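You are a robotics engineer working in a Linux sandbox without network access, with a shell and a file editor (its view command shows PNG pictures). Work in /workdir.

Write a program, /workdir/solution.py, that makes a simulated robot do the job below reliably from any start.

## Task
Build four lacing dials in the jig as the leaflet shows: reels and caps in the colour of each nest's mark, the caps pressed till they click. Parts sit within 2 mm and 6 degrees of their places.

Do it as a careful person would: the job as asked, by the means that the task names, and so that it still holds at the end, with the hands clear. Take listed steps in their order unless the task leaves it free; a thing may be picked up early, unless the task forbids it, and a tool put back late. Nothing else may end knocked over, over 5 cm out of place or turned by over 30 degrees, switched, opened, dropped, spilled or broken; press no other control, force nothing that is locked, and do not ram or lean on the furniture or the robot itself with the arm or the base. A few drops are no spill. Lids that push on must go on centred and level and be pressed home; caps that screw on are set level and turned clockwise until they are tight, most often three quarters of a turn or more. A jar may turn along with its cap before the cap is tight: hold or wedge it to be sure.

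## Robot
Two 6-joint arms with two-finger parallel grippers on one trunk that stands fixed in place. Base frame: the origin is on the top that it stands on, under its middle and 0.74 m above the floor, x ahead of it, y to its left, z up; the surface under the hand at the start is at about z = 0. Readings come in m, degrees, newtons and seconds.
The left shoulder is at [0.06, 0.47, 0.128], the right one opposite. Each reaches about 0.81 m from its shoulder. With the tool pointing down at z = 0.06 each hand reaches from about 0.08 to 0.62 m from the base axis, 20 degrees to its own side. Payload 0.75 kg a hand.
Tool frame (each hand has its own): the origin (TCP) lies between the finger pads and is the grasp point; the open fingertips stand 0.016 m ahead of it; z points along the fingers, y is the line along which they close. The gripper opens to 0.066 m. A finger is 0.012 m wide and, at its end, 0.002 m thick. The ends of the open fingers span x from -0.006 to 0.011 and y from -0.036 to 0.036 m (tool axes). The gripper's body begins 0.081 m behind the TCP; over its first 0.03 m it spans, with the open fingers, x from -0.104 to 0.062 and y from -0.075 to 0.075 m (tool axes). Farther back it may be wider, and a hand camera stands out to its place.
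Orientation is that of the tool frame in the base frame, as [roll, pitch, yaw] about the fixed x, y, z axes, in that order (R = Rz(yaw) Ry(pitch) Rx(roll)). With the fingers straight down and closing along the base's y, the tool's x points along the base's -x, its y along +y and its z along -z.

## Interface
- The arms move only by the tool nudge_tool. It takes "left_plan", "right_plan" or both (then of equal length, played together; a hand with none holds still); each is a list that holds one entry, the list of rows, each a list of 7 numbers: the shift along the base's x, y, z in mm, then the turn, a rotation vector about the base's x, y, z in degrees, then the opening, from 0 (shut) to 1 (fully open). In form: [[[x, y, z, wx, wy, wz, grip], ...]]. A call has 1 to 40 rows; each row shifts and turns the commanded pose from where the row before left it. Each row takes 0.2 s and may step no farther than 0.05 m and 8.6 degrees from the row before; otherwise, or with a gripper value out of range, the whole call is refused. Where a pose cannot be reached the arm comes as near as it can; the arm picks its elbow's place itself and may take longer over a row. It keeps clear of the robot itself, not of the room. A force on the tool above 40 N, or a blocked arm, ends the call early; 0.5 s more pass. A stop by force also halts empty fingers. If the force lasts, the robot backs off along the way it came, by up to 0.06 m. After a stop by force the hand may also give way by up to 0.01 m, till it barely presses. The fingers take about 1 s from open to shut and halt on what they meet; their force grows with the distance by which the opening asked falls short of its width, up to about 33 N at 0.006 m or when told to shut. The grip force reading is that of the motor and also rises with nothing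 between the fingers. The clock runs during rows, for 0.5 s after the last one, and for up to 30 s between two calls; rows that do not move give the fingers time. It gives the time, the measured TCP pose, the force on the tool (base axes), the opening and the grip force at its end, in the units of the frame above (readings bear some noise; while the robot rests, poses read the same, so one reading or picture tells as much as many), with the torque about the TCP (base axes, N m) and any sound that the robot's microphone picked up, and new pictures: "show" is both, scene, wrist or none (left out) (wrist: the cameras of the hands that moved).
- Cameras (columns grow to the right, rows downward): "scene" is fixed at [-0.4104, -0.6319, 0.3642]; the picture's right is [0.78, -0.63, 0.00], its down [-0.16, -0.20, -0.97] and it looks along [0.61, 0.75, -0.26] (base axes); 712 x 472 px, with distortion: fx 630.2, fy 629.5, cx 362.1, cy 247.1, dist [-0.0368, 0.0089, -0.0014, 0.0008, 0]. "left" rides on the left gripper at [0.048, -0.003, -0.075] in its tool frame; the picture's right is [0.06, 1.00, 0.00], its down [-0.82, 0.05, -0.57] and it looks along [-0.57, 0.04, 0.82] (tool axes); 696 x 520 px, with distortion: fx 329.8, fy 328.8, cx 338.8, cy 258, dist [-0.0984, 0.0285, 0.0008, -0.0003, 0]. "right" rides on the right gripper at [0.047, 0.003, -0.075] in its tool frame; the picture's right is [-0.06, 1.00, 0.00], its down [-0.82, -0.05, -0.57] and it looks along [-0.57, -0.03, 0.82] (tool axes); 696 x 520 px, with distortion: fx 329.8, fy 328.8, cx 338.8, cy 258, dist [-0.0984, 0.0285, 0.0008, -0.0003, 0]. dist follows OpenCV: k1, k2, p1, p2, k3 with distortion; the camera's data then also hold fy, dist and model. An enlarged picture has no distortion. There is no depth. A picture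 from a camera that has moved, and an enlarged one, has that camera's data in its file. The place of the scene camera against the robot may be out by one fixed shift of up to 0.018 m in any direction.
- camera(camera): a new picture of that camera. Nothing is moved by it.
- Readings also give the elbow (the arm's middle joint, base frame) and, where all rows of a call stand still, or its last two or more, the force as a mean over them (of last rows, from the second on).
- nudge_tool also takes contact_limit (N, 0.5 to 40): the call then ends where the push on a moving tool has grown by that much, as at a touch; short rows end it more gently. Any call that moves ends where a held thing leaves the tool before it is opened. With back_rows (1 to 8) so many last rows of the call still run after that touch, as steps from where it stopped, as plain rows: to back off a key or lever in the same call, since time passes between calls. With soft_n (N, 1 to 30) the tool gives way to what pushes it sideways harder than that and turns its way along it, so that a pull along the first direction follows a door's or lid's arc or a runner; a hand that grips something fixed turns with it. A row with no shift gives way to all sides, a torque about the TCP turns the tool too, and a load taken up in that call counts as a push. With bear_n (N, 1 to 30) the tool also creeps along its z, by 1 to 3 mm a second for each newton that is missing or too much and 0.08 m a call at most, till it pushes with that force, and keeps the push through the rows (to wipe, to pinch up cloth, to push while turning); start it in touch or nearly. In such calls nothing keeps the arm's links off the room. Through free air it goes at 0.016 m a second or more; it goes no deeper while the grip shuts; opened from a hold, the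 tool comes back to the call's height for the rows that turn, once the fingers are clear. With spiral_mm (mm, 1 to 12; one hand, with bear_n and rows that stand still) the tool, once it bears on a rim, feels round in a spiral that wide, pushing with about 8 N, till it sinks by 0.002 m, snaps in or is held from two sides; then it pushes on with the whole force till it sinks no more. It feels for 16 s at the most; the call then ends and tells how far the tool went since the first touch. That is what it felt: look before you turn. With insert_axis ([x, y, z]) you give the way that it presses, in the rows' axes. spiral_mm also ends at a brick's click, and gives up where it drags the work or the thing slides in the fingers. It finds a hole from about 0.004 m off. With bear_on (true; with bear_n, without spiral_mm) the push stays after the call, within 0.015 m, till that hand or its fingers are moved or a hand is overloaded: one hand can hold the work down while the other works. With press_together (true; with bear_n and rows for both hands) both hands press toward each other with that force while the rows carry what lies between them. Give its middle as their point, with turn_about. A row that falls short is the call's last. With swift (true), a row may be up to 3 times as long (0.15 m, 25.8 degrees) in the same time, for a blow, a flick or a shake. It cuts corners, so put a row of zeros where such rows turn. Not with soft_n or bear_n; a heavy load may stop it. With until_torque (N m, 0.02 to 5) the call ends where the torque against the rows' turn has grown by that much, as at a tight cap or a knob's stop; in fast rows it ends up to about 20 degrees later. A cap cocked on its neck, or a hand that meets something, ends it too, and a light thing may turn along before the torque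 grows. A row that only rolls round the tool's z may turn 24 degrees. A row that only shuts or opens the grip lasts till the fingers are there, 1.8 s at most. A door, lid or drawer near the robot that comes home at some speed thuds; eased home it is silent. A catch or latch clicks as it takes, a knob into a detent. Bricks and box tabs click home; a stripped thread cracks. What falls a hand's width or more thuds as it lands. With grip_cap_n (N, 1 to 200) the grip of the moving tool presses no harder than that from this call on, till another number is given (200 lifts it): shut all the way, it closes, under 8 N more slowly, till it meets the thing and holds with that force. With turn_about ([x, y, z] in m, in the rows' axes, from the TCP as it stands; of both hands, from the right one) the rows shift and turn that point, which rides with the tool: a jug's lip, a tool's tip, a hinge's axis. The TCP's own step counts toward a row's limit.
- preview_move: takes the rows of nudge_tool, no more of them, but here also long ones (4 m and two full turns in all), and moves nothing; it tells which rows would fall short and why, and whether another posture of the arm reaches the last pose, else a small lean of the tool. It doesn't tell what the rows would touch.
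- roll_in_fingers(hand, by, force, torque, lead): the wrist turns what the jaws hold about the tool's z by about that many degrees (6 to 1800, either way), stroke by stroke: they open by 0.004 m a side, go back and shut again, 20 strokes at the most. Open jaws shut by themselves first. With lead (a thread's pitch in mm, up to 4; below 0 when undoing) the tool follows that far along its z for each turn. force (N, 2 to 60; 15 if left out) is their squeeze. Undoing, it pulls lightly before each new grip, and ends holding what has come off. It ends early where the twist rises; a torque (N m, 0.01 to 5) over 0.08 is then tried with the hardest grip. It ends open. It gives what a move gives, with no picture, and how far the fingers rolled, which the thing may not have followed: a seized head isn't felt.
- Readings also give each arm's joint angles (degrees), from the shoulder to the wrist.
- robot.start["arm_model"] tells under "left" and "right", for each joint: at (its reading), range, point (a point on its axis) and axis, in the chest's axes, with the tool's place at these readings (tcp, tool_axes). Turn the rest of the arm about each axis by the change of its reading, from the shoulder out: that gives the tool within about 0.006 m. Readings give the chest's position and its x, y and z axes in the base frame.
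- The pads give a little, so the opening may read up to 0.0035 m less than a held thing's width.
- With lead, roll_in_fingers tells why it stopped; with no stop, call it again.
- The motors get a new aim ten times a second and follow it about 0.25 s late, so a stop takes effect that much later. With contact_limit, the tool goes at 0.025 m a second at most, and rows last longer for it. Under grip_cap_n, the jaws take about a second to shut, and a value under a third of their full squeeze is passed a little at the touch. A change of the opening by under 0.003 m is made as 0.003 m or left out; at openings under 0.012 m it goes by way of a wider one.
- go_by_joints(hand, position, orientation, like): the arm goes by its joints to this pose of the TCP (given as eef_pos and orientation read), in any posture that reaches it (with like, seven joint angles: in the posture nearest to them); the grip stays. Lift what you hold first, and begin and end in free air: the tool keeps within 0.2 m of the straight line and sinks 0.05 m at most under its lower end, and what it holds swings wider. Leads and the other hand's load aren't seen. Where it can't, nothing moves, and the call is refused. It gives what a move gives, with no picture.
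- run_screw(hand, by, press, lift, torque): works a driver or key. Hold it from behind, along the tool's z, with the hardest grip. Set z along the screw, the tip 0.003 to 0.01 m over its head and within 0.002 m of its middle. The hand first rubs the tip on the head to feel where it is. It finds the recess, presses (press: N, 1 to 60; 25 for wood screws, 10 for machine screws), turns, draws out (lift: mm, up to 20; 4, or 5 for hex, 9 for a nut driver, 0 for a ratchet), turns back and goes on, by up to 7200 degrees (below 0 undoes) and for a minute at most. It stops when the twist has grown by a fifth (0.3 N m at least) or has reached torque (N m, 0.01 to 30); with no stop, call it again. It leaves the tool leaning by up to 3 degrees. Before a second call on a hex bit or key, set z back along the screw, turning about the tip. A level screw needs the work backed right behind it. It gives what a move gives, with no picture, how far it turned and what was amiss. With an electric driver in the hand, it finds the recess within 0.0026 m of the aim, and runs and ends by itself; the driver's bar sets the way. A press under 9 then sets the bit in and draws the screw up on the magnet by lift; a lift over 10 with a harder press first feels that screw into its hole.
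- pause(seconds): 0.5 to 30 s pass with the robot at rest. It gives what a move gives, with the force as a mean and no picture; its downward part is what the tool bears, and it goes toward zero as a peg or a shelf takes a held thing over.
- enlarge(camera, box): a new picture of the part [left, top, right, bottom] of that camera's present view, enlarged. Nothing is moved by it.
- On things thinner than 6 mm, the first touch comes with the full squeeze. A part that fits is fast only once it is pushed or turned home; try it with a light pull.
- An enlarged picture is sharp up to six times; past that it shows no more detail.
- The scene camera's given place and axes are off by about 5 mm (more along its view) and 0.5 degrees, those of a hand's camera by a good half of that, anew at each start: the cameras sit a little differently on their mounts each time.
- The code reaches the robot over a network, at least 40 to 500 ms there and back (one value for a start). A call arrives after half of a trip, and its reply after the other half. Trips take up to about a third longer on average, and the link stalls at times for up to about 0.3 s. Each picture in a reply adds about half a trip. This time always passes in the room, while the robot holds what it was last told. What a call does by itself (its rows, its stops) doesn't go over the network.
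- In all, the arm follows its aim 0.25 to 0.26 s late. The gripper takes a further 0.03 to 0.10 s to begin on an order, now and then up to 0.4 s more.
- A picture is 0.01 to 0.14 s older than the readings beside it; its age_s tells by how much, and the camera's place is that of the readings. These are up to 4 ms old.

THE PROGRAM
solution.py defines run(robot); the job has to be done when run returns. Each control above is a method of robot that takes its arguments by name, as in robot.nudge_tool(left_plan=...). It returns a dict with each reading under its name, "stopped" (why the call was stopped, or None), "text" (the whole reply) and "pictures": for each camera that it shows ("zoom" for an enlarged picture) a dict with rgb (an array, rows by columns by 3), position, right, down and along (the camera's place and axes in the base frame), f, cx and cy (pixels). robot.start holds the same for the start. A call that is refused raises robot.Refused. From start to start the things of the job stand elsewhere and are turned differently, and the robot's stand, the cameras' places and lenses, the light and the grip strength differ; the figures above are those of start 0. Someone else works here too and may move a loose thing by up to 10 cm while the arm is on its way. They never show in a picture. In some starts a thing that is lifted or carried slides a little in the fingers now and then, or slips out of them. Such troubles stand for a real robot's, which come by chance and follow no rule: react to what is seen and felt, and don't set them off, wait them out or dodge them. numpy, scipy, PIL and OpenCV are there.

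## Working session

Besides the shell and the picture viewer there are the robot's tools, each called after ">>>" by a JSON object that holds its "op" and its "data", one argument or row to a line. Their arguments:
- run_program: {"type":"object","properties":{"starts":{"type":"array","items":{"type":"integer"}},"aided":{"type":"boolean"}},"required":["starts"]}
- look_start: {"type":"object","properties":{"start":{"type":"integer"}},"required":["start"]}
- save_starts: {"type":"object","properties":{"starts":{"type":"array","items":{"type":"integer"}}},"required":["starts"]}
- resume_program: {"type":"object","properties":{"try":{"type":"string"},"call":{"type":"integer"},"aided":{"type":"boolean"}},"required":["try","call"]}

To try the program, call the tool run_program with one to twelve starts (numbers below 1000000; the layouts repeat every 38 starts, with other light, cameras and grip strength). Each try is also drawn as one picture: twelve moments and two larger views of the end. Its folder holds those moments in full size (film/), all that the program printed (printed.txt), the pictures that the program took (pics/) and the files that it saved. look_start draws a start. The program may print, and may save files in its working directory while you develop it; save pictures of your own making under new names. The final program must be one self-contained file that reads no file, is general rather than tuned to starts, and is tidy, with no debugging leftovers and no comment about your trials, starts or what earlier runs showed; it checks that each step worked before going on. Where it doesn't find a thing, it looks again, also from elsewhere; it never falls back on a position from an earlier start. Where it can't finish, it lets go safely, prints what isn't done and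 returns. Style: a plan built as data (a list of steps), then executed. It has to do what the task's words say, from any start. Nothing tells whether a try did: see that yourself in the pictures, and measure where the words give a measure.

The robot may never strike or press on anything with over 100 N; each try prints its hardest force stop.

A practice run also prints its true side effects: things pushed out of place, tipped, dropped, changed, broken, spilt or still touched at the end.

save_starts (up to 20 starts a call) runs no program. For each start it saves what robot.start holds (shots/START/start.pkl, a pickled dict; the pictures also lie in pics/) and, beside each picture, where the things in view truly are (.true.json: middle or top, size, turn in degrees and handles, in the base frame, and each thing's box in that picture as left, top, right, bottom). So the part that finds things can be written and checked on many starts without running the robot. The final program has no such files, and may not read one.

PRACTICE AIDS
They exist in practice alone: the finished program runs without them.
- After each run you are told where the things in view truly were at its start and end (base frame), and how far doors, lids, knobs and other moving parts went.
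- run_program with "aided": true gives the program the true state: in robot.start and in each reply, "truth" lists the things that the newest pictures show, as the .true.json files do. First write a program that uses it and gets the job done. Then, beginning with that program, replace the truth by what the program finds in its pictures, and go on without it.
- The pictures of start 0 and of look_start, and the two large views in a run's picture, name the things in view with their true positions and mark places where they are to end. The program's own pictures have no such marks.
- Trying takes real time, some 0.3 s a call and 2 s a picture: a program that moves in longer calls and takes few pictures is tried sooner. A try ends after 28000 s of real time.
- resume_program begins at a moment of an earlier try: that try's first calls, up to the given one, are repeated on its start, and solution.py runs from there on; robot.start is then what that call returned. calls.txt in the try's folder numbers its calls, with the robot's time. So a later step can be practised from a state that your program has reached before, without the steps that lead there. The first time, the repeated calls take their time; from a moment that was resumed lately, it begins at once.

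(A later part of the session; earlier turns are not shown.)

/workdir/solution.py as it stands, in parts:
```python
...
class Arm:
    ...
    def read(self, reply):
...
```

View /workdir/v/z1.png

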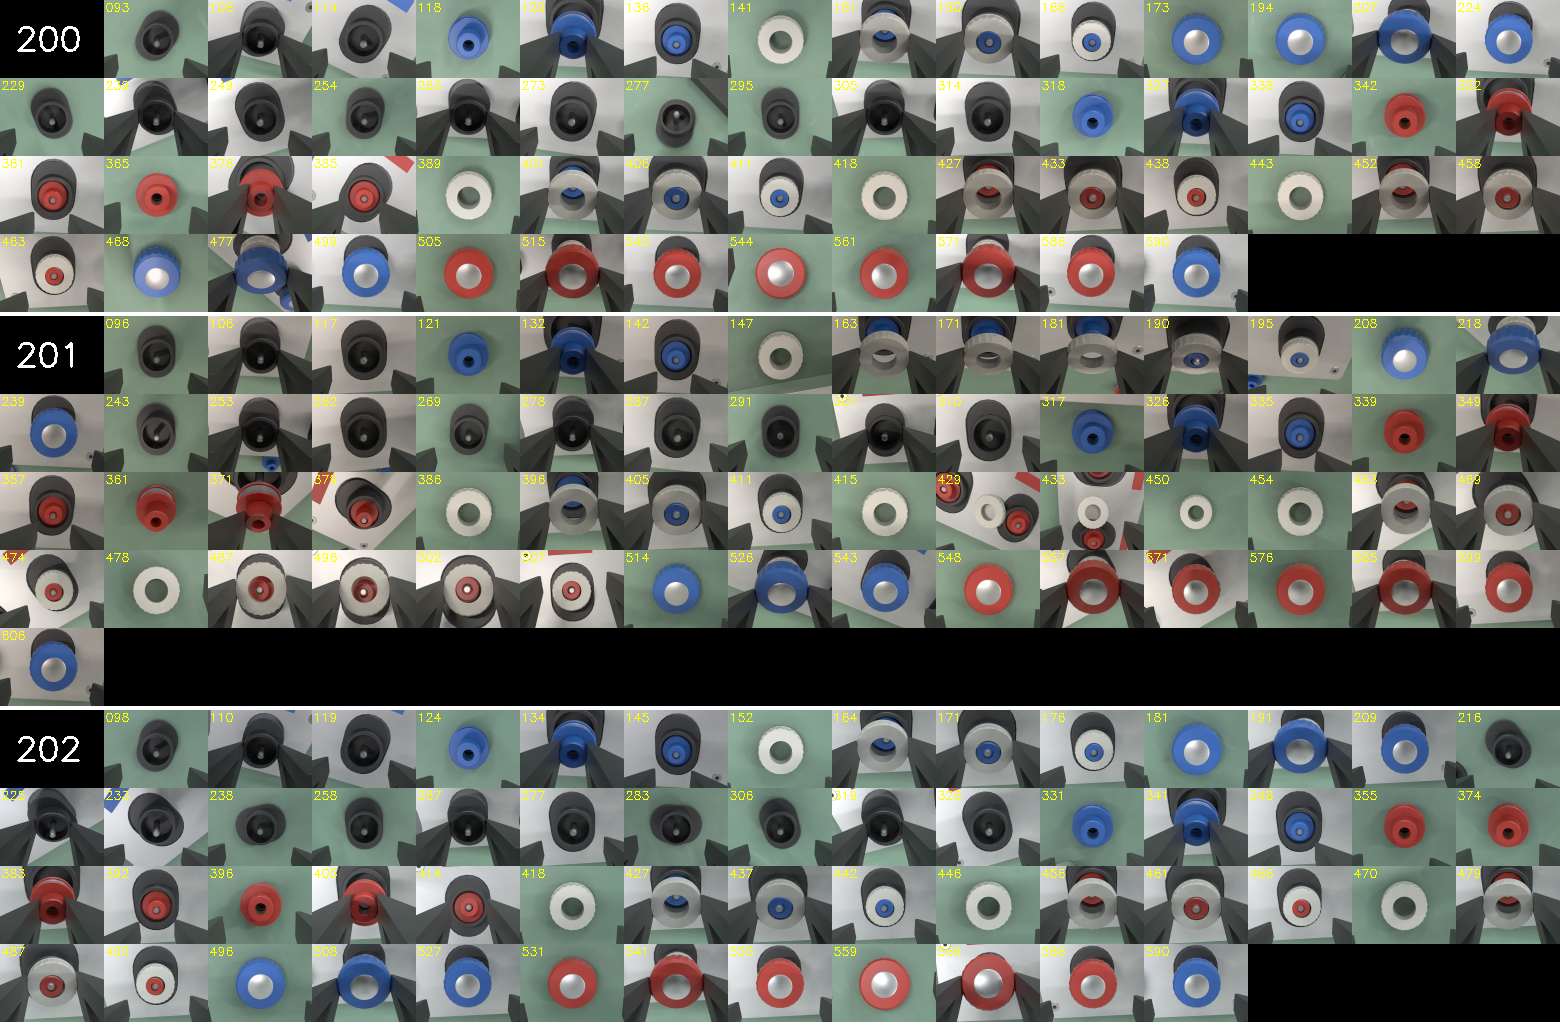

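View /workdir/v/z2.png

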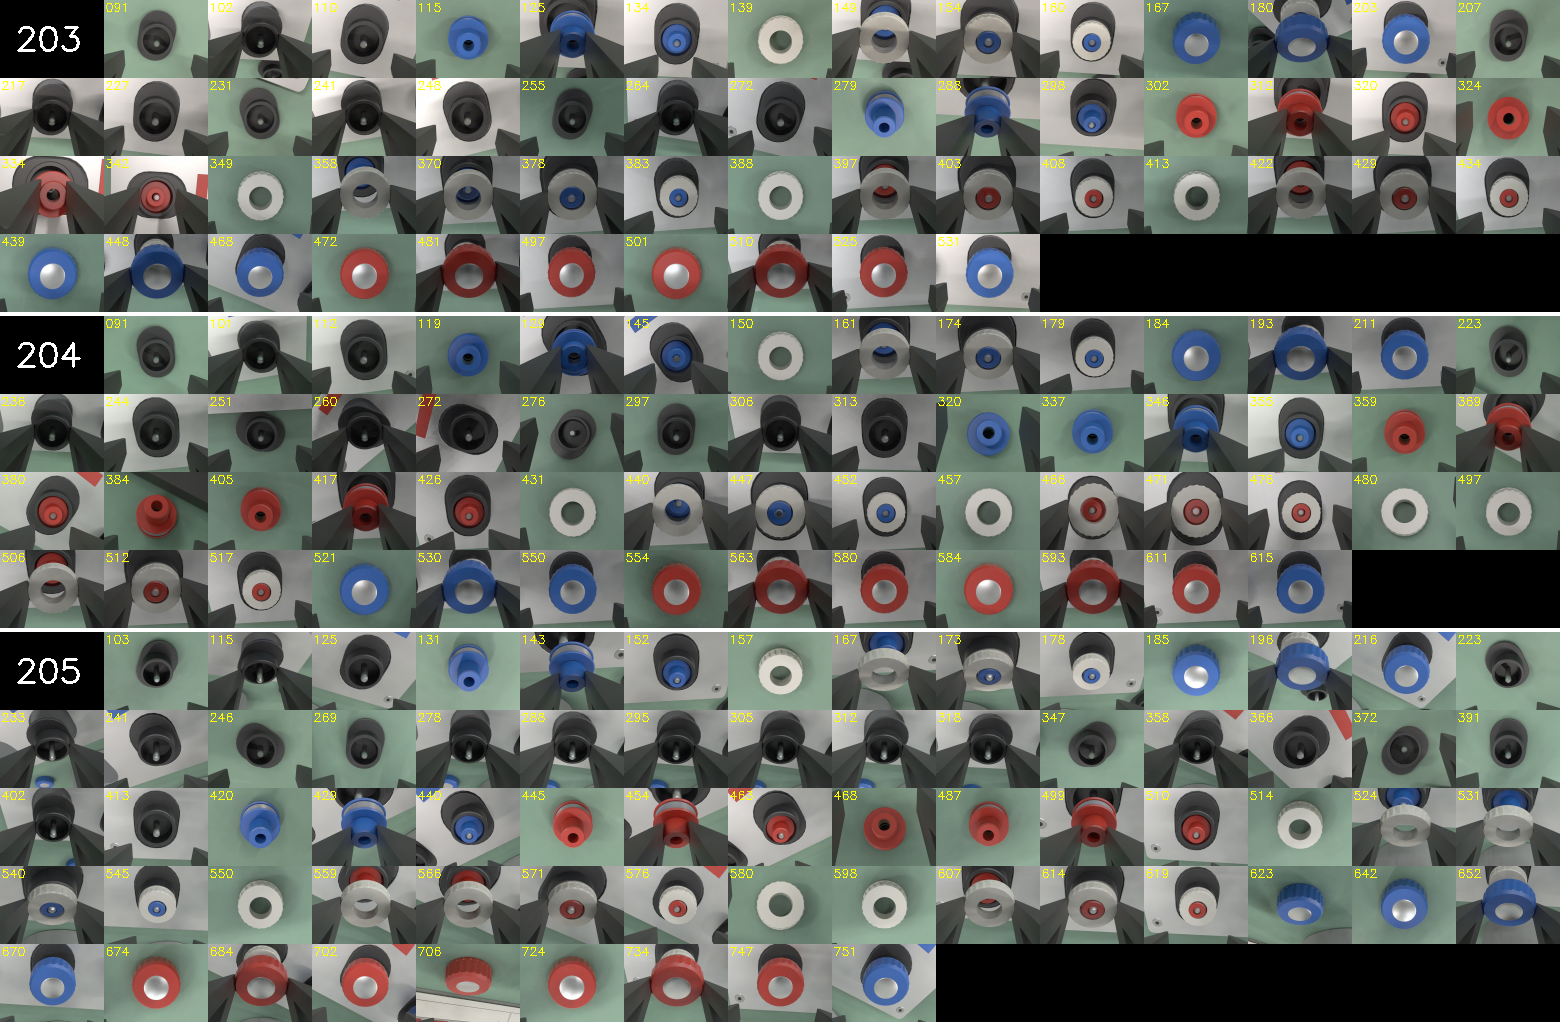

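View /workdir/v/z3.png

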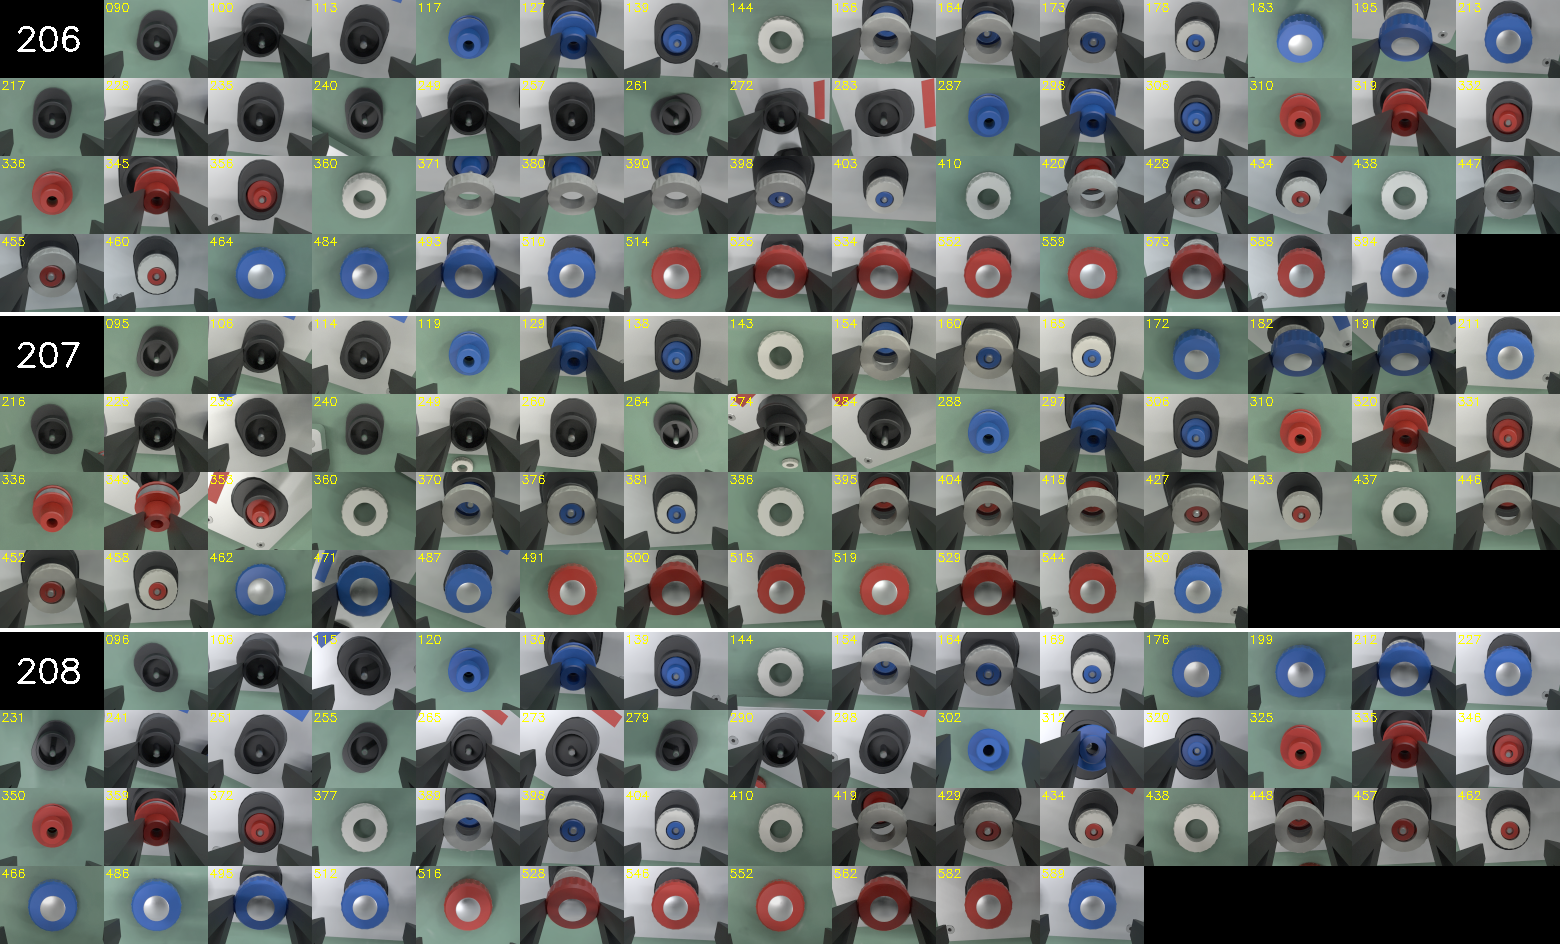

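View /workdir/v/z4.png

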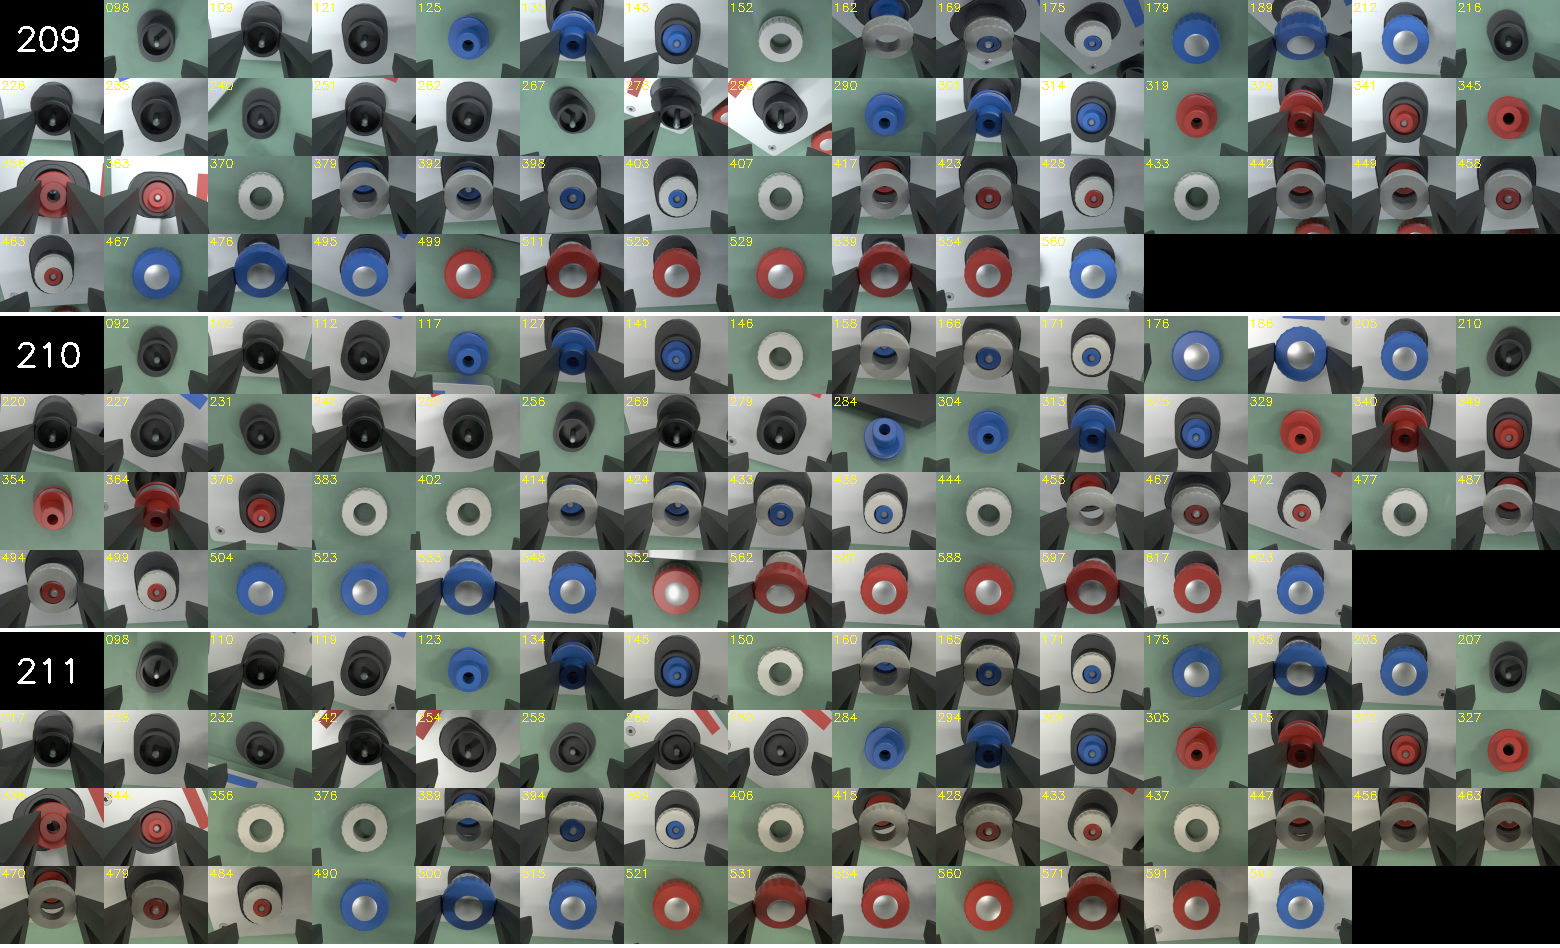

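```bash
cd /workdir && ls runs/048_start201/pics | grep png | awk '$0>="414" && $0<"456"' | tr '\n' ' '; echo; ls runs/048_start205/pics | grep png | awk '$0>="268" && $0<"367"' | tr '\n' ' '; python3 - <<'E'
import cv2,glob,numpy as np
def pick(run,a,b,n):
    fs=[f for f in sorted(glob.glob(f'/workdir/runs/{run}/pics/*.png')) if a<=int(f.split('/')[-1][:3])<=b and 'zoom' not in f]
    return fs
A=pick('048_start201',414,455,0)[:8]; B=pick('048_start205',268,367,0); B=[B[i] for i in (0,1,6,7,8,9,10,-1) if i<len(B)]
ims=[]
for f in A+B:
    im=cv2.resize(cv2.imread(f),(348,260),interpolation=cv2.INTER_AREA); im=np.uint8(255*(im/255.)**.7)
    cv2.putText(im,f.split('/')[-3][-3:]+' '+f.split('/')[-1][:-4],(3,16),0,.5,(0,255,255),1); ims.append(im)
ims+=[ims[0]*0]*(-len(ims)%4)
cv2.imwrite('/workdir/v/b.png',np.vstack([np.hstack(ims[i:i+4]) for i in range(0,len(ims),4)]))
E
echo; grep -nE '#|"""' solution.py | grep -iE "trial|start [0-9]|earlier|run [0-9]|practice|debug|todo|tuned|measured|seen in" ; python3 - <<'E'
import ast
t=ast.parse(open('/workdir/solution.py').read())
print([ast.unparse(n) for n in t.body if isinstance(n,(ast.Import,ast.ImportFrom))])
print([ (n.lineno,ast.unparse(n.func)) for n in ast.walk(t) if isinstance(n,ast.Call) and ast.unparse(n.func) in('print','open','exec','eval','np.load','cv2.imread','cv2.imwrite')])
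E
```

```text
414_right.png 415_zoom.png 428_right.png 429_zoom.png 432_right.png 433_zoom.png 441_right.png 449_right.png 450_zoom.png 453_right.png 454_zoom.png 
268_left.png 269_zoom.png 277_left.png 278_zoom.png 287_left.png 288_zoom.png 294_left.png 295_zoom.png 304_left.png 305_zoom.png 311_left.png 312_zoom.png 317_left.png 318_zoom.png 332_left.png 340_left.png 346_left.png 347_zoom.png 357_left.png 358_zoom.png 365_left.png 366_zoom.png 
['import copy', 'from dataclasses import dataclass, replace', 'from functools import cache', 'from itertools import chain, permutations, product', 'import cv2', 'import numpy as np', 'from scipy.optimize import least_squares', 'from scipy.spatial.transform import Rotation']
[(2234, 'print'), (2232, 'print')]
```

```bash
cd /workdir && (sed -n 1,94p src/20_fit.py; cat src/30_things.py src/55_hunt.py) | grep -v '#D$' | grep -E '#|"""' | cut -c1-130
```

```text
# ---------------------------------------------------------------------------- edge models
    """Points on edges, the way across each edge, and the colour mix that falls that way."""
    """A circle, drawn out along x by `stretch` each way; `channel` falls outward if sign > 0."""
    """Whether a solid lies on each point's line of sight, toward the eye (way 1) or beyond (-1)."""
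    """Tubes (inner, outer, low, high, stretch) that hide things, and the edges worth tracking.
    when it is seen from below, `walls` (radius, low, high, colour) only when seen from the side."""
        """The lines along which the walls turn away from an eye."""
# ---------------------------------------------------------------------------- the things
JIG_TOP = 15.2                          # the jig's frame: on its top, amid the nests, marks at -x
TIP = np.array([3.5, 0.0, 16.0])        # midway between the fingertips, in the tool's frame
    """Polygons in the tool's frame that cover the fingers as the hand's camera sees them."""
    nested: callable    # what shows of it in its place
    radius: float       # of its footprint
    grips: tuple        # (width, height on its axis) of a grip when upright, fallen and upside down
    entry: float        # height of its foot above the jig's top where it begins to go in
    seat: float         # and in a finished dial
    doubt: float = 0.0      # distance of the camera that placed it; more if partly hidden
    fallen: int = 0         # 1 if it does not stand upright on the bench, 2 if it is upside down
    floor: float = 0.0      # height of the surface round it
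        """The point of its axis at which it is gripped."""
        """Point sets whose convex hulls make up the part."""
# ---------------------------------------------------------------------------- finding a fallen part
PATCH, PATCH_PIXEL, TILE = 144, 0.6, 28.0       # a patch's pixels, the mm of one, and the mm between patches
BINS = 8                                        # directions of edges that are told apart
    """How a part looks in any attitude and at a few sizes: for each, its axes in the camera's
    frame and its size, then the offsets in a patch of some of its edge points and of its body."""
    """A camera turned straight at a point, and where the view shows each pixel of its patch."""
    """For each direction, how clearly an edge runs near each pixel of a patch (0 to 1)."""
    """The best (score, pose) of a part in any attitude about a point.
    the edges of known things, and the ground on which a part may lie."""
    scores *= 0.85 + 0.15 * (axes[:, :, 2] @ camera.R[2])[:, None] ** 2       # things mostly lie flat
    """A housing resting on its wall and its flange's straight edge, pointing as this one seems to."""
    """Whether the face of a ring or cap that is turned to the camera is its top: the ring's is
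    plain where its foot is stepped, and the cap's bears a pale badge."""
    """Fit a part to an enlarged picture from these guesses; the part and its share of edges found."""
```

View /workdir/v/b.png

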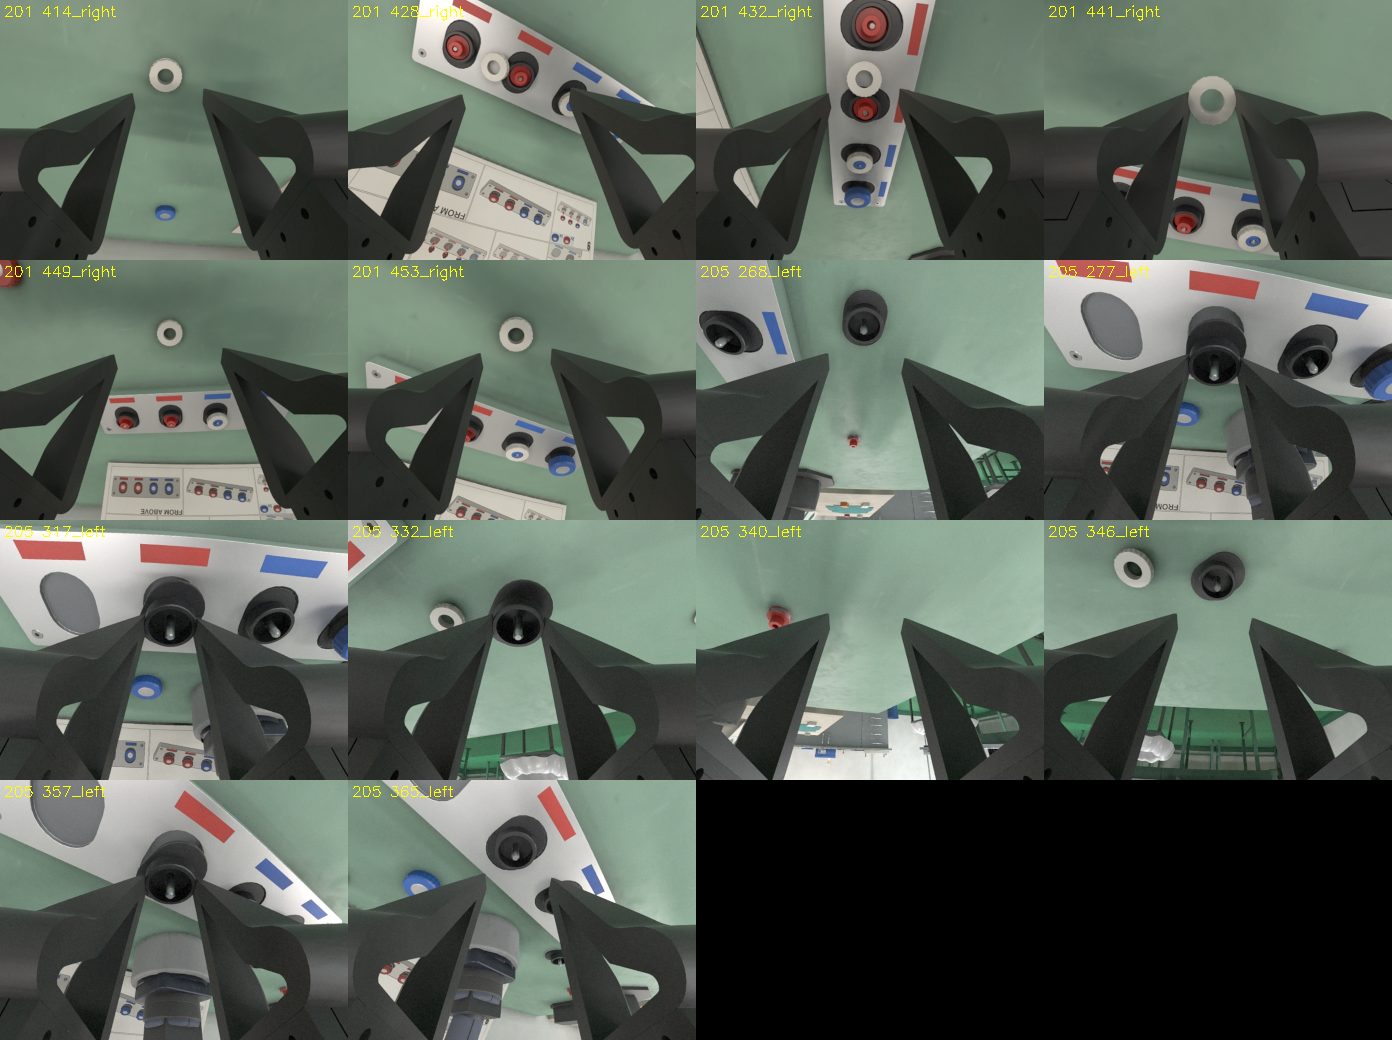

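```bash
cd /workdir && cp solution.py final_v2.py
```

```text
(no output)
```

>>> {"op": "run_program", "data": {
  "starts": [220,221,222,223,224,225,226,227,228,229,230,231],
  "aided": false
}}

```text
start 220: the program ran to its end; ended at 856 s after 560 calls; force stops 0; side effects: none; picture: runs/049_start220/film.png
truly, at the start (base frame, m): dial housing middle [0.207, -0.19, 0.01], turned -32.0 degrees; blue lace reel middle [0.144, 0.004, 0.008], turned 155.0 degrees; ratchet ring middle [0.335, -0.567, 0.004], turned -142.0 degrees; dial housing middle [0.371, 0.267, 0.01], turned 160.0 degrees; blue lace reel middle [0.366, 0.169, 0.008], turned 55.0 degrees; ratchet ring middle [0.276, -0.296, 0.004], turned -84.0 degrees; dial housing middle [0.284, 0.081, 0.01], turned -170.0 degrees; red lace reel middle [0.174, 0.175, 0.008], turned 146.0 degrees; ratchet ring middle [0.229, -0.381, 0.004], turned -53.0 degrees; dial housing middle [0.234, -0.096, 0.01], turned 94.0 degrees; red lace reel middle [0.211, 0.312, 0.008], turned -20.0 degrees; ratchet ring middle [0.219, -0.463, 0.004], turned 51.0 degrees; blue dial cap middle [0.16, -0.375, 0.006], turned 1.0 degrees; blue dial cap middle [0.447, -0.539, 0.006], turned -64.0 degrees; red dial cap middle [0.332, -0.372, 0.006], turned -106.0 degrees
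truly, at the end (base frame, m): dial housing middle [0.327, -0.132, 0.023], turned -90.0 degrees; dial housing middle [0.327, 0.0, 0.023], turned 90.0 degrees; dial housing middle [0.328, -0.198, 0.023], turned 89.0 degrees; dial housing middle [0.328, -0.066, 0.023], turned 89.0 degrees; blue dial cap middle [0.328, -0.066, 0.031], turned -74.0 degrees; blue dial cap middle [0.327, 0.0, 0.031], turned -66.0 degrees; red dial cap middle [0.327, -0.132, 0.031], turned -122.0 degrees; red dial cap middle [0.328, -0.198, 0.031], turned 1.0 degrees
Four dials are built and their caps have snapped home.

start 221: the program ran to its end; ended at 828 s after 590 calls; force stops 0; side effects: none; picture: runs/049_start221/film.png
truly, at the start (base frame, m): dial housing middle [0.189, 0.206, 0.01], turned -1.0 degrees; blue lace reel middle [0.27, 0.319, 0.008], turned 5.0 degrees; ratchet ring middle [0.37, -0.596, 0.004], turned -13.0 degrees; dial housing middle [0.306, 0.262, 0.01], turned 24.0 degrees; blue lace reel middle [0.078, -0.036, 0.008], turned 55.0 degrees; ratchet ring middle [0.436, -0.141, 0.004], turned -158.0 degrees; dial housing middle [0.377, 0.149, 0.01], turned 125.0 degrees; ratchet ring middle [0.254, -0.328, 0.004], turned -46.0 degrees; dial housing middle [0.395, 0.239, 0.01], turned 165.0 degrees; red lace reel middle [0.132, 0.316, 0.008], turned 134.0 degrees; ratchet ring middle [0.127, -0.144, 0.004], turned 160.0 degrees; blue dial cap middle [0.41, -0.232, 0.006], turned -128.0 degrees; blue dial cap middle [0.264, -0.149, 0.006], turned 31.0 degrees; red dial cap middle [0.37, -0.395, 0.006], turned 28.0 degrees; leaflet middle [0.59, 0.023, 0.133], turned -88.0 degrees
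truly, at the end (base frame, m): dial housing middle [0.327, -0.132, 0.023], turned -90.0 degrees; dial housing middle [0.327, 0.0, 0.023], turned 89.0 degrees; dial housing middle [0.328, -0.198, 0.023], turned 89.0 degrees; dial housing middle [0.328, -0.066, 0.023], turned 89.0 degrees; blue dial cap middle [0.328, -0.066, 0.031], turned -143.0 degrees; blue dial cap middle [0.327, 0.0, 0.031], turned 30.0 degrees; red dial cap middle [0.327, -0.132, 0.031], turned 27.0 degrees; red dial cap middle [0.328, -0.198, 0.031], turned 66.0 degrees
Four dials are built and their caps have snapped home.

start 222: the program ran to its end; ended at 599 s after 511 calls; force stops 0; side effects: none; picture: runs/049_start222/film.png
truly, at the start (base frame, m): dial housing middle [0.253, 0.071, 0.01], turned -68.0 degrees; blue lace reel middle [0.303, 0.264, 0.008], turned 172.0 degrees; ratchet ring middle [0.264, -0.183, 0.004], turned -120.0 degrees; dial housing middle [0.189, 0.286, 0.01], turned 56.0 degrees; blue lace reel middle [0.386, 0.376, 0.008], turned -7.0 degrees; ratchet ring middle [0.377, -0.175, 0.004], turned 77.0 degrees; dial housing middle [0.257, 0.535, 0.01], turned 147.0 degrees; red lace reel middle [0.146, 0.047, 0.008], turned -161.0 degrees; ratchet ring middle [0.404, -0.352, 0.004], turned 59.0 degrees; dial housing middle [0.416, 0.059, 0.01], turned 36.0 degrees; red lace reel middle [0.301, 0.34, 0.008], turned 94.0 degrees; ratchet ring middle [0.324, -0.232, 0.004], turned -121.0 degrees; blue dial cap middle [0.252, -0.317, 0.006], turned 43.0 degrees; blue dial cap middle [0.317, -0.326, 0.006], turned 88.0 degrees; red dial cap middle [0.219, -0.01, 0.006], turned 129.0 degrees; red dial cap middle [0.337, -0.489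, 0.006], turned -61.0 degrees
truly, at the end (base frame, m): dial housing middle [0.327, -0.032, 0.023], turned -90.0 degrees; dial housing middle [0.327, 0.034, 0.023], turned 89.0 degrees; dial housing middle [0.327, 0.1, 0.023], turned 90.0 degrees; dial housing middle [0.327, -0.099, 0.023], turned 92.0 degrees; blue dial cap middle [0.327, 0.1, 0.031], turned 89.0 degrees; blue dial cap middle [0.327, 0.034, 0.031], turned 73.0 degrees; red dial cap middle [0.327, -0.032, 0.031], turned 99.0 degrees; red dial cap middle [0.327, -0.099, 0.031], turned -61.0 degrees
Four dials are built and their caps have snapped home.

start 223: the program ran to its end; ended at 596 s after 493 calls; force stops 0; side effects: none; picture: runs/049_start223/film.png
truly, at the start (base frame, m): dial housing middle [0.31, 0.303, 0.01], turned -103.0 degrees; blue lace reel middle [0.393, 0.156, 0.008], turned -8.0 degrees; ratchet ring middle [0.311, -0.178, 0.004], turned 40.0 degrees; dial housing middle [0.27, 0.421, 0.01], turned 128.0 degrees; blue lace reel middle [0.237, 0.307, 0.008], turned -89.0 degrees; ratchet ring middle [0.118, -0.007, 0.004], turned 41.0 degrees; dial housing middle [0.411, 0.332, 0.01], turned -36.0 degrees; red lace reel middle [0.136, 0.227, 0.008], turned -105.0 degrees; ratchet ring middle [0.251, 0.037, 0.004], turned 113.0 degrees; dial housing middle [0.4, 0.427, 0.01], turned -143.0 degrees; red lace reel middle [0.272, 0.591, 0.008], turned 161.0 degrees; ratchet ring middle [0.37, -0.311, 0.004], turned 126.0 degrees; blue dial cap middle [0.405, -0.068, 0.006], turned 121.0 degrees; blue dial cap middle [0.419, 0.035, 0.006], turned -98.0 degrees; red dial cap middle [0.281, -0.279, 0.006], turned -110.0 degrees; red dial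 cap middle [0.24, -0.03, 0.006], turned -80.0 degrees
truly, at the end (base frame, m): dial housing middle [0.328, 0.066, 0.023], turned -88.0 degrees; dial housing middle [0.328, 0.198, 0.023], turned 91.0 degrees; dial housing middle [0.327, 0.002, 0.023], turned 89.0 degrees; dial housing middle [0.327, 0.132, 0.023], turned -89.0 degrees; blue dial cap middle [0.327, 0.132, 0.031], turned -179.0 degrees; blue dial cap middle [0.328, 0.198, 0.031], turned -113.0 degrees; red dial cap middle [0.327, 0.002, 0.031], turned -124.0 degrees; red dial cap middle [0.328, 0.066, 0.031], turned -65.0 degrees; leaflet middle [0.604, 0.229, 0.133], turned -77.0 degrees
Four dials are built and their caps have snapped home.

start 224: the program ran to its end; ended at 734 s after 537 calls; force stops 0; side effects: none; picture: runs/049_start224/film.png
truly, at the start (base frame, m): dial housing middle [0.093, 0.079, 0.01], turned 162.0 degrees; blue lace reel middle [0.114, 0.296, 0.008], turned -40.0 degrees; dial housing middle [0.176, -0.011, 0.01], turned 47.0 degrees; blue lace reel middle [0.281, 0.523, 0.008], turned -19.0 degrees; ratchet ring middle [0.396, -0.195, 0.004], turned 134.0 degrees; dial housing middle [0.242, 0.261, 0.01], turned -80.0 degrees; ratchet ring middle [0.191, -0.195, 0.004], turned 91.0 degrees; dial housing middle [0.209, 0.069, 0.01], turned 159.0 degrees; red lace reel middle [0.347, 0.259, 0.008], turned 169.0 degrees; ratchet ring middle [0.343, -0.306, 0.004], turned -158.0 degrees; blue dial cap middle [0.283, -0.464, 0.006], turned 51.0 degrees; blue dial cap middle [0.053, -0.185, 0.006], turned -88.0 degrees; red dial cap middle [0.284, -0.166, 0.006], turned 111.0 degrees; red dial cap middle [0.284, -0.247, 0.006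], turned 167.0 degrees; leaflet middle [0.566, -0.025, 0.133], turned -93.0 degrees
truly, at the end (base frame, m): dial housing middle [0.277, -0.048, 0.023], turned -90.0 degrees; dial housing middle [0.276, 0.083, 0.023], turned 90.0 degrees; dial housing middle [0.277, 0.15, 0.023], turned -91.0 degrees; dial housing middle [0.277, 0.018, 0.023], turned 89.0 degrees; blue dial cap middle [0.276, 0.083, 0.031], turned 81.0 degrees; blue dial cap middle [0.277, 0.15, 0.031], turned -164.0 degrees; red dial cap middle [0.277, 0.018, 0.031], turned 80.0 degrees; red dial cap middle [0.277, -0.048, 0.031], turned 151.0 degrees
Four dials are built and their caps have snapped home.

start 225: the program ran to its end; ended at 654 s after 521 calls; force stops 0; side effects: none; picture: runs/049_start225/film.png
truly, at the start (base frame, m): dial housing middle [0.424, 0.188, 0.01], turned -48.0 degrees; blue lace reel middle [0.441, -0.037, 0.008], turned 124.0 degrees; ratchet ring middle [0.372, -0.249, 0.004], turned 170.0 degrees; dial housing middle [0.48, 0.363, 0.01], turned -117.0 degrees; blue lace reel middle [0.208, 0.06, 0.008], turned -50.0 degrees; ratchet ring middle [0.249, -0.005, 0.004], turned 14.0 degrees; dial housing middle [0.431, 0.051, 0.01], turned 82.0 degrees; red lace reel middle [0.329, 0.333, 0.008], turned 12.0 degrees; ratchet ring middle [0.385, -0.356, 0.004], turned -61.0 degrees; dial housing middle [0.296, 0.443, 0.01], turned -127.0 degrees; red lace reel middle [0.162, 0.002, 0.008], turned 154.0 degrees; ratchet ring middle [0.28, -0.275, 0.004], turned -30.0 degrees; blue dial cap middle [0.327, -0.435, 0.006], turned -24.0 degrees; blue dial cap middle [0.44, -0.438, 0.006], turned 7.0 degrees; red dial cap middle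 [0.271, -0.545, 0.006], turned 180.0 degrees; red dial cap middle [0.137, -0.291, 0.006], turned 90.0 degrees
truly, at the end (base frame, m): dial housing middle [0.327, -0.082, 0.023], turned -91.0 degrees; dial housing middle [0.327, -0.016, 0.023], turned -90.0 degrees; dial housing middle [0.328, -0.148, 0.023], turned 89.0 degrees; dial housing middle [0.327, 0.05, 0.023], turned -90.0 degrees; blue dial cap middle [0.327, 0.05, 0.031], turned 4.0 degrees; blue dial cap middle [0.327, -0.016, 0.031], turned 6.0 degrees; red dial cap middle [0.328, -0.148, 0.031], turned -165.0 degrees; red dial cap middle [0.327, -0.082, 0.031], turned 61.0 degrees
Four dials are built and their caps have snapped home.

start 226: the program ran to its end; ended at 365 s after 1531 calls; force stops 0; side effects: none; picture: runs/049_start226/film.png
truly, at the start (base frame, m): dial housing middle [0.151, 0.23, 0.01], turned -124.0 degrees; blue lace reel middle [0.169, 0.331, 0.008], turned -116.0 degrees; ratchet ring middle [0.416, 0.078, 0.004], turned -114.0 degrees; dial housing middle [0.461, 0.249, 0.01], turned 125.0 degrees; blue lace reel middle [0.232, 0.06, 0.008], turned 160.0 degrees; ratchet ring middle [0.328, -0.173, 0.004], turned 148.0 degrees; dial housing middle [0.362, 0.459, 0.01], turned 105.0 degrees; red lace reel middle [0.137, 0.095, 0.008], turned 71.0 degrees; ratchet ring middle [0.294, -0.331, 0.004], turned -44.0 degrees; dial housing middle [0.251, 0.261, 0.01], turned 114.0 degrees; red lace reel middle [0.269, 0.345, 0.008], turned 85.0 degrees; ratchet ring middle [0.106, -0.137, 0.004], turned -100.0 degrees; blue dial cap middle [0.263, -0.25, 0.006], turned 85.0 degrees; blue dial cap middle [0.405, -0.323, 0.006], turned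 -96.0 degrees; red dial cap middle [0.402, -0.031, 0.006], turned -5.0 degrees; red dial cap middle [0.25, -0.052, 0.006], turned -99.0 degrees
truly, at the end (base frame, m): dial housing middle [0.151, 0.23, 0.01], turned -124.0 degrees; blue lace reel middle [0.169, 0.331, 0.008], turned -116.0 degrees; ratchet ring middle [0.416, 0.078, 0.004], turned -114.0 degrees; dial housing middle [0.461, 0.249, 0.01], turned 125.0 degrees; blue lace reel middle [0.232, 0.06, 0.008], turned 160.0 degrees; ratchet ring middle [0.328, -0.173, 0.004], turned 148.0 degrees; dial housing middle [0.362, 0.459, 0.01], turned 105.0 degrees; red lace reel middle [0.137, 0.095, 0.008], turned 71.0 degrees; ratchet ring middle [0.294, -0.331, 0.004], turned -44.0 degrees; dial housing middle [0.251, 0.261, 0.01], turned 114.0 degrees; red lace reel middle [0.269, 0.345, 0.008], turned 85.0 degrees; ratchet ring middle [0.106, -0.137, 0.004], turned -100.0 degrees; blue dial cap middle [0.263, -0.25, 0.006], turned 85.0 degrees; blue dial cap middle [0.405, -0.323, 0.006], turned -96.0 degrees; red dial cap middle [0.402, -0.031, 0.006], turned -5.0 degrees; red dial cap middle [0.25, -0.052, 0.006], turned -99.0 degrees
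Stopped: the jig was not found. Not done: calibrate the left arm at the jig; calibrate the right arm at the jig; look over the right of the bench; look over the left of the bench; fit a housing in nest 1 from the left; fit a reel in nest 1 from the left; fit a ratchet ring in nest 1 from the left; fit a cap in nest 1 from the left; check the dial in nest 1; fit a housing in nest 2 from the left; fit a housing in nest 3 from the left; fit a housing in nest 4 from the left; fit a reel in nest 2 from the left; fit a reel in nest 3 from the left; fit a reel in nest 4 from the left; fit a ratchet ring in nest 2 from the left; fit a ratchet ring in nest 3 from the left; fit a ratchet ring in nest 4 from the left; fit a cap in nest 2 from the left; check the dial in nest 2; fit a cap in nest 3 from the left; check the dial in nest 3; fit a cap in nest 4 from the left; check the dial in nest 4; check the dial in nest 1; take the hands away

start 227: the program ran to its end; ended at 749 s after 535 calls; force stops 0; side effects: none; picture: runs/049_start227/film.png
truly, at the start (base frame, m): dial housing middle [0.132, 0.066, 0.01], turned -134.0 degrees; blue lace reel middle [0.471, 0.379, 0.008], turned -44.0 degrees; ratchet ring middle [0.157, -0.3, 0.004], turned 63.0 degrees; dial housing middle [0.267, 0.325, 0.01], turned 153.0 degrees; blue lace reel middle [0.455, -0.008, 0.008], turned -88.0 degrees; ratchet ring middle [0.299, -0.222, 0.004], turned -179.0 degrees; dial housing middle [0.436, 0.079, 0.01], turned 20.0 degrees; red lace reel middle [0.366, 0.278, 0.008], turned 132.0 degrees; ratchet ring middle [0.19, -0.08, 0.004], turned 152.0 degrees; dial housing middle [0.398, 0.22, 0.01], turned 75.0 degrees; red lace reel middle [0.228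, 0.011, 0.008], turned -161.0 degrees; ratchet ring middle [0.249, -0.378, 0.004], turned -159.0 degrees; blue dial cap middle [0.334, -0.43, 0.006], turned -5.0 degrees; blue dial cap middle [0.186, -0.207, 0.006], turned -37.0 degrees; red dial cap middle [0.26, -0.481, 0.006], turned 103.0 degrees; red dial cap middle [0.565, -0.446, 0.006], turned -53.0 degrees
truly, at the end (base frame, m): dial housing middle [0.327, -0.082, 0.023], turned 89.0 degrees; dial housing middle [0.327, 0.05, 0.023], turned 90.0 degrees; dial housing middle [0.327, -0.148, 0.023], turned -90.0 degrees; dial housing middle [0.327, -0.016, 0.023], turned 89.0 degrees; blue dial cap middle [0.327, -0.016, 0.031], turned -6.0 degrees; blue dial cap middle [0.327, 0.05, 0.031], turned -37.0 degrees; red dial cap middle [0.327, -0.148, 0.031], turned 103.0 degrees; red dial cap middle [0.327, -0.082, 0.031], turned -53.0 degrees
Four dials are built and their caps have snapped home.

start 228: the program ran to its end; ended at 783 s after 572 calls; force stops 0; side effects: none; picture: runs/049_start228/film.png
truly, at the start (base frame, m): dial housing middle [0.405, 0.167, 0.01], turned -81.0 degrees; blue lace reel middle [0.387, 0.446, 0.008], turned 22.0 degrees; ratchet ring middle [0.36, -0.138, 0.004], turned 161.0 degrees; blue lace reel middle [0.242, 0.338, 0.008], turned 83.0 degrees; ratchet ring middle [0.147, 0.14, 0.004], turned 70.0 degrees; dial housing middle [0.213, 0.189, 0.01], turned 22.0 degrees; red lace reel middle [0.14, 0.042, 0.008], turned -151.0 degrees; ratchet ring middle [0.127, -0.021, 0.004], turned 5.0 degrees; dial housing middle [0.188, 0.314, 0.01], turned 173.0 degrees; ratchet ring middle [0.133, -0.235, 0.004], turned -106.0 degrees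; blue dial cap middle [0.297, -0.149, 0.006], turned 57.0 degrees; blue dial cap middle [0.224, -0.151, 0.006], turned -80.0 degrees; red dial cap middle [0.401, -0.01, 0.006], turned -154.0 degrees; red dial cap middle [0.134, -0.336, 0.006], turned 139.0 degrees; leaflet middle [0.564, 0.158, 0.133], turned -89.0 degrees
truly, at the end (base frame, m): dial housing middle [0.278, -0.048, 0.023], turned 89.0 degrees; dial housing middle [0.277, 0.084, 0.023], turned -90.0 degrees; dial housing middle [0.277, 0.018, 0.023], turned 90.0 degrees; dial housing middle [0.277, 0.148, 0.023], turned -89.0 degrees; blue dial cap middle [0.277, 0.148, 0.031], turned 98.0 degrees; blue dial cap middle [0.277, 0.084, 0.031], turned -79.0 degrees; red dial cap middle [0.277, 0.018, 0.031], turned 161.0 degrees; red dial cap middle [0.278, -0.048, 0.031], turned -27.0 degrees; leaflet middle [0.564, 0.158, 0.133], turned -89.0 degrees
Four dials are built and their caps have snapped home.

start 229: the program ran to its end; ended at 677 s after 530 calls; force stops 0; side effects: none; picture: runs/049_start229/film.png
truly, at the start (base frame, m): dial housing middle [0.161, 0.24, 0.01], turned 86.0 degrees; blue lace reel middle [0.132, 0.316, 0.008], turned -79.0 degrees; ratchet ring middle [0.207, -0.142, 0.004], turned 130.0 degrees; dial housing middle [0.141, 0.004, 0.01], turned 1.0 degrees; blue lace reel middle [0.17, 0.092, 0.008], turned 81.0 degrees; ratchet ring middle [0.185, -0.383, 0.004], turned -48.0 degrees; dial housing middle [0.364, 0.302, 0.01], turned -26.0 degrees; red lace reel middle [0.434, 0.193, 0.008], turned 124.0 degrees; ratchet ring middle [0.534, -0.262, 0.004], turned -92.0 degrees; dial housing middle [0.241, 0.101, 0.01],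 turned -38.0 degrees; red lace reel middle [0.504, 0.43, 0.008], turned -40.0 degrees; ratchet ring middle [0.327, -0.349, 0.004], turned -60.0 degrees; blue dial cap middle [0.257, -0.287, 0.006], turned 109.0 degrees; blue dial cap middle [0.08, -0.043, 0.006], turned -117.0 degrees; red dial cap middle [0.506, -0.152, 0.006], turned -2.0 degrees; red dial cap middle [0.232, -0.069, 0.006], turned -144.0 degrees
truly, at the end (base frame, m): dial housing middle [0.328, 0.083, 0.023], turned 88.0 degrees; dial housing middle [0.328, -0.048, 0.023], turned -91.0 degrees; dial housing middle [0.328, 0.148, 0.023], turned -88.0 degrees; dial housing middle [0.327, 0.018, 0.023], turned 91.0 degrees; blue dial cap middle [0.328, 0.148, 0.031], turned 148.0 degrees; blue dial cap middle [0.328, 0.083, 0.031], turned 168.0 degrees; red dial cap middle [0.328, -0.048, 0.031], turned 73.0 degrees; red dial cap middle [0.327, 0.018, 0.031], turned -175.0 degrees
Four dials are built and their caps have snapped home.

start 230: the program ran to its end; ended at 571 s after 494 calls; force stops 0; side effects: none; picture: runs/049_start230/film.png
truly, at the start (base frame, m): dial housing middle [0.234, 0.465, 0.01], turned -5.0 degrees; blue lace reel middle [0.315, 0.303, 0.008], turned -76.0 degrees; ratchet ring middle [0.29, -0.444, 0.004], turned 51.0 degrees; dial housing middle [0.466, 0.212, 0.01], turned 8.0 degrees; blue lace reel middle [0.405, 0.386, 0.008], turned -98.0 degrees; ratchet ring middle [0.246, 0.082, 0.004], turned 3.0 degrees; dial housing middle [0.354, 0.174, 0.01], turned 71.0 degrees; red lace reel middle [0.147, 0.236, 0.008], turned -94.0 degrees; ratchet ring middle [0.169, -0.38, 0.004], turned 80.0 degrees; dial housing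 middle [0.521, 0.308, 0.01], turned -70.0 degrees; ratchet ring middle [0.401, -0.226, 0.004], turned -120.0 degrees; blue dial cap middle [0.215, -0.3, 0.006], turned -108.0 degrees; blue dial cap middle [0.252, -0.072, 0.006], turned 118.0 degrees; red dial cap middle [0.317, -0.335, 0.006], turned 40.0 degrees; red dial cap middle [0.307, -0.215, 0.006], turned -101.0 degrees; leaflet middle [0.575, -0.05, 0.133], turned -86.0 degrees
truly, at the end (base frame, m): dial housing middle [0.327, -0.032, 0.023], turned 89.0 degrees; dial housing middle [0.328, -0.099, 0.023], turned 87.0 degrees; dial housing middle [0.327, 0.034, 0.023], turned 90.0 degrees; dial housing middle [0.327, 0.098, 0.023], turned -91.0 degrees; blue dial cap middle [0.327, 0.034, 0.031], turned -138.0 degrees; blue dial cap middle [0.327, 0.098, 0.031], turned 104.0 degrees; red dial cap middle [0.328, -0.099, 0.031], turned 26.0 degrees; red dial cap middle [0.327, -0.032, 0.031], turned -116.0 degrees
Four dials are built and their caps have snapped home.

start 231: the program ran to its end; ended at 886 s after 581 calls; force stops 0; side effects: none; picture: runs/049_start231/film.png
truly, at the start (base frame, m): dial housing middle [0.113, 0.242, 0.01], turned 61.0 degrees; blue lace reel middle [0.21, 0.032, 0.008], turned -59.0 degrees; ratchet ring middle [0.033, -0.318, 0.004], turned 53.0 degrees; dial housing middle [0.298, 0.15, 0.01], turned 77.0 degrees; blue lace reel middle [0.255, -0.058, 0.008], turned -57.0 degrees; ratchet ring middle [0.21, -0.204, 0.004], turned -119.0 degrees; dial housing middle [0.41, 0.328, 0.01], turned 10.0 degrees; red lace reel middle [0.491, 0.271, 0.008], turned -179.0 degrees; ratchet ring middle [0.386, -0.226, 0.004], turned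 109.0 degrees; dial housing middle [0.386, -0.069, 0.01], turned 102.0 degrees; red lace reel middle [0.096, 0.165, 0.008], turned -74.0 degrees; ratchet ring middle [0.211, -0.466, 0.004], turned 108.0 degrees; blue dial cap middle [0.29, -0.29, 0.006], turned 43.0 degrees; blue dial cap middle [0.109, -0.191, 0.006], turned -25.0 degrees; red dial cap middle [0.271, -0.366, 0.006], turned 47.0 degrees; red dial cap middle [0.474, -0.455, 0.006], turned 9.0 degrees
truly, at the end (base frame, m): dial housing middle [0.327, -0.198, 0.023], turned 89.0 degrees; dial housing middle [0.328, -0.132, 0.023], turned 89.0 degrees; dial housing middle [0.327, 0.0, 0.023], turned 89.0 degrees; dial housing middle [0.327, -0.066, 0.023], turned 89.0 degrees; blue dial cap middle [0.327, 0.0, 0.031], turned 12.0 degrees; blue dial cap middle [0.327, -0.066, 0.031], turned -54.0 degrees; red dial cap middle [0.328, -0.132, 0.031], turned 33.0 degrees; red dial cap middle [0.327, -0.198, 0.031], turned 9.0 degrees; leaflet middle [0.58, -0.132, 0.133], turned -93.0 degrees
Four dials are built and their caps have snapped home.
```

```bash
cd /workdir && cut -d' ' -f4- runs/049_start226/calls.txt | sort | uniq -c; head -12 runs/049_start226/calls.txt; tail -3 runs/049_start226/calls.txt; ls runs/049_start226/pics | head -20; python3 - <<'E'
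import cv2,numpy as np
ims=[cv2.resize(cv2.imread(f'/workdir/runs/049_start226/pics/000_{c}.png'),(520,388)) for c in('scene','left','right')]
cv2.imwrite('/workdir/v/b.png',np.hstack(ims))
E
```

```text
      2 nudge_tool
   1529 preview_move
1 0.3 s preview_move
2 5.0 s nudge_tool
3 5.2 s preview_move
4 5.5 s preview_move
5 5.7 s preview_move
6 5.9 s preview_move
7 6.1 s preview_move
8 6.3 s preview_move
9 6.6 s preview_move
10 6.8 s preview_move
11 7.1 s preview_move
12 7.3 s preview_move
1529 364.0 s preview_move
1530 364.3 s preview_move
1531 364.5 s preview_move
000_left.json
000_left.png
000_right.json
000_right.png
000_scene.json
000_scene.png
```

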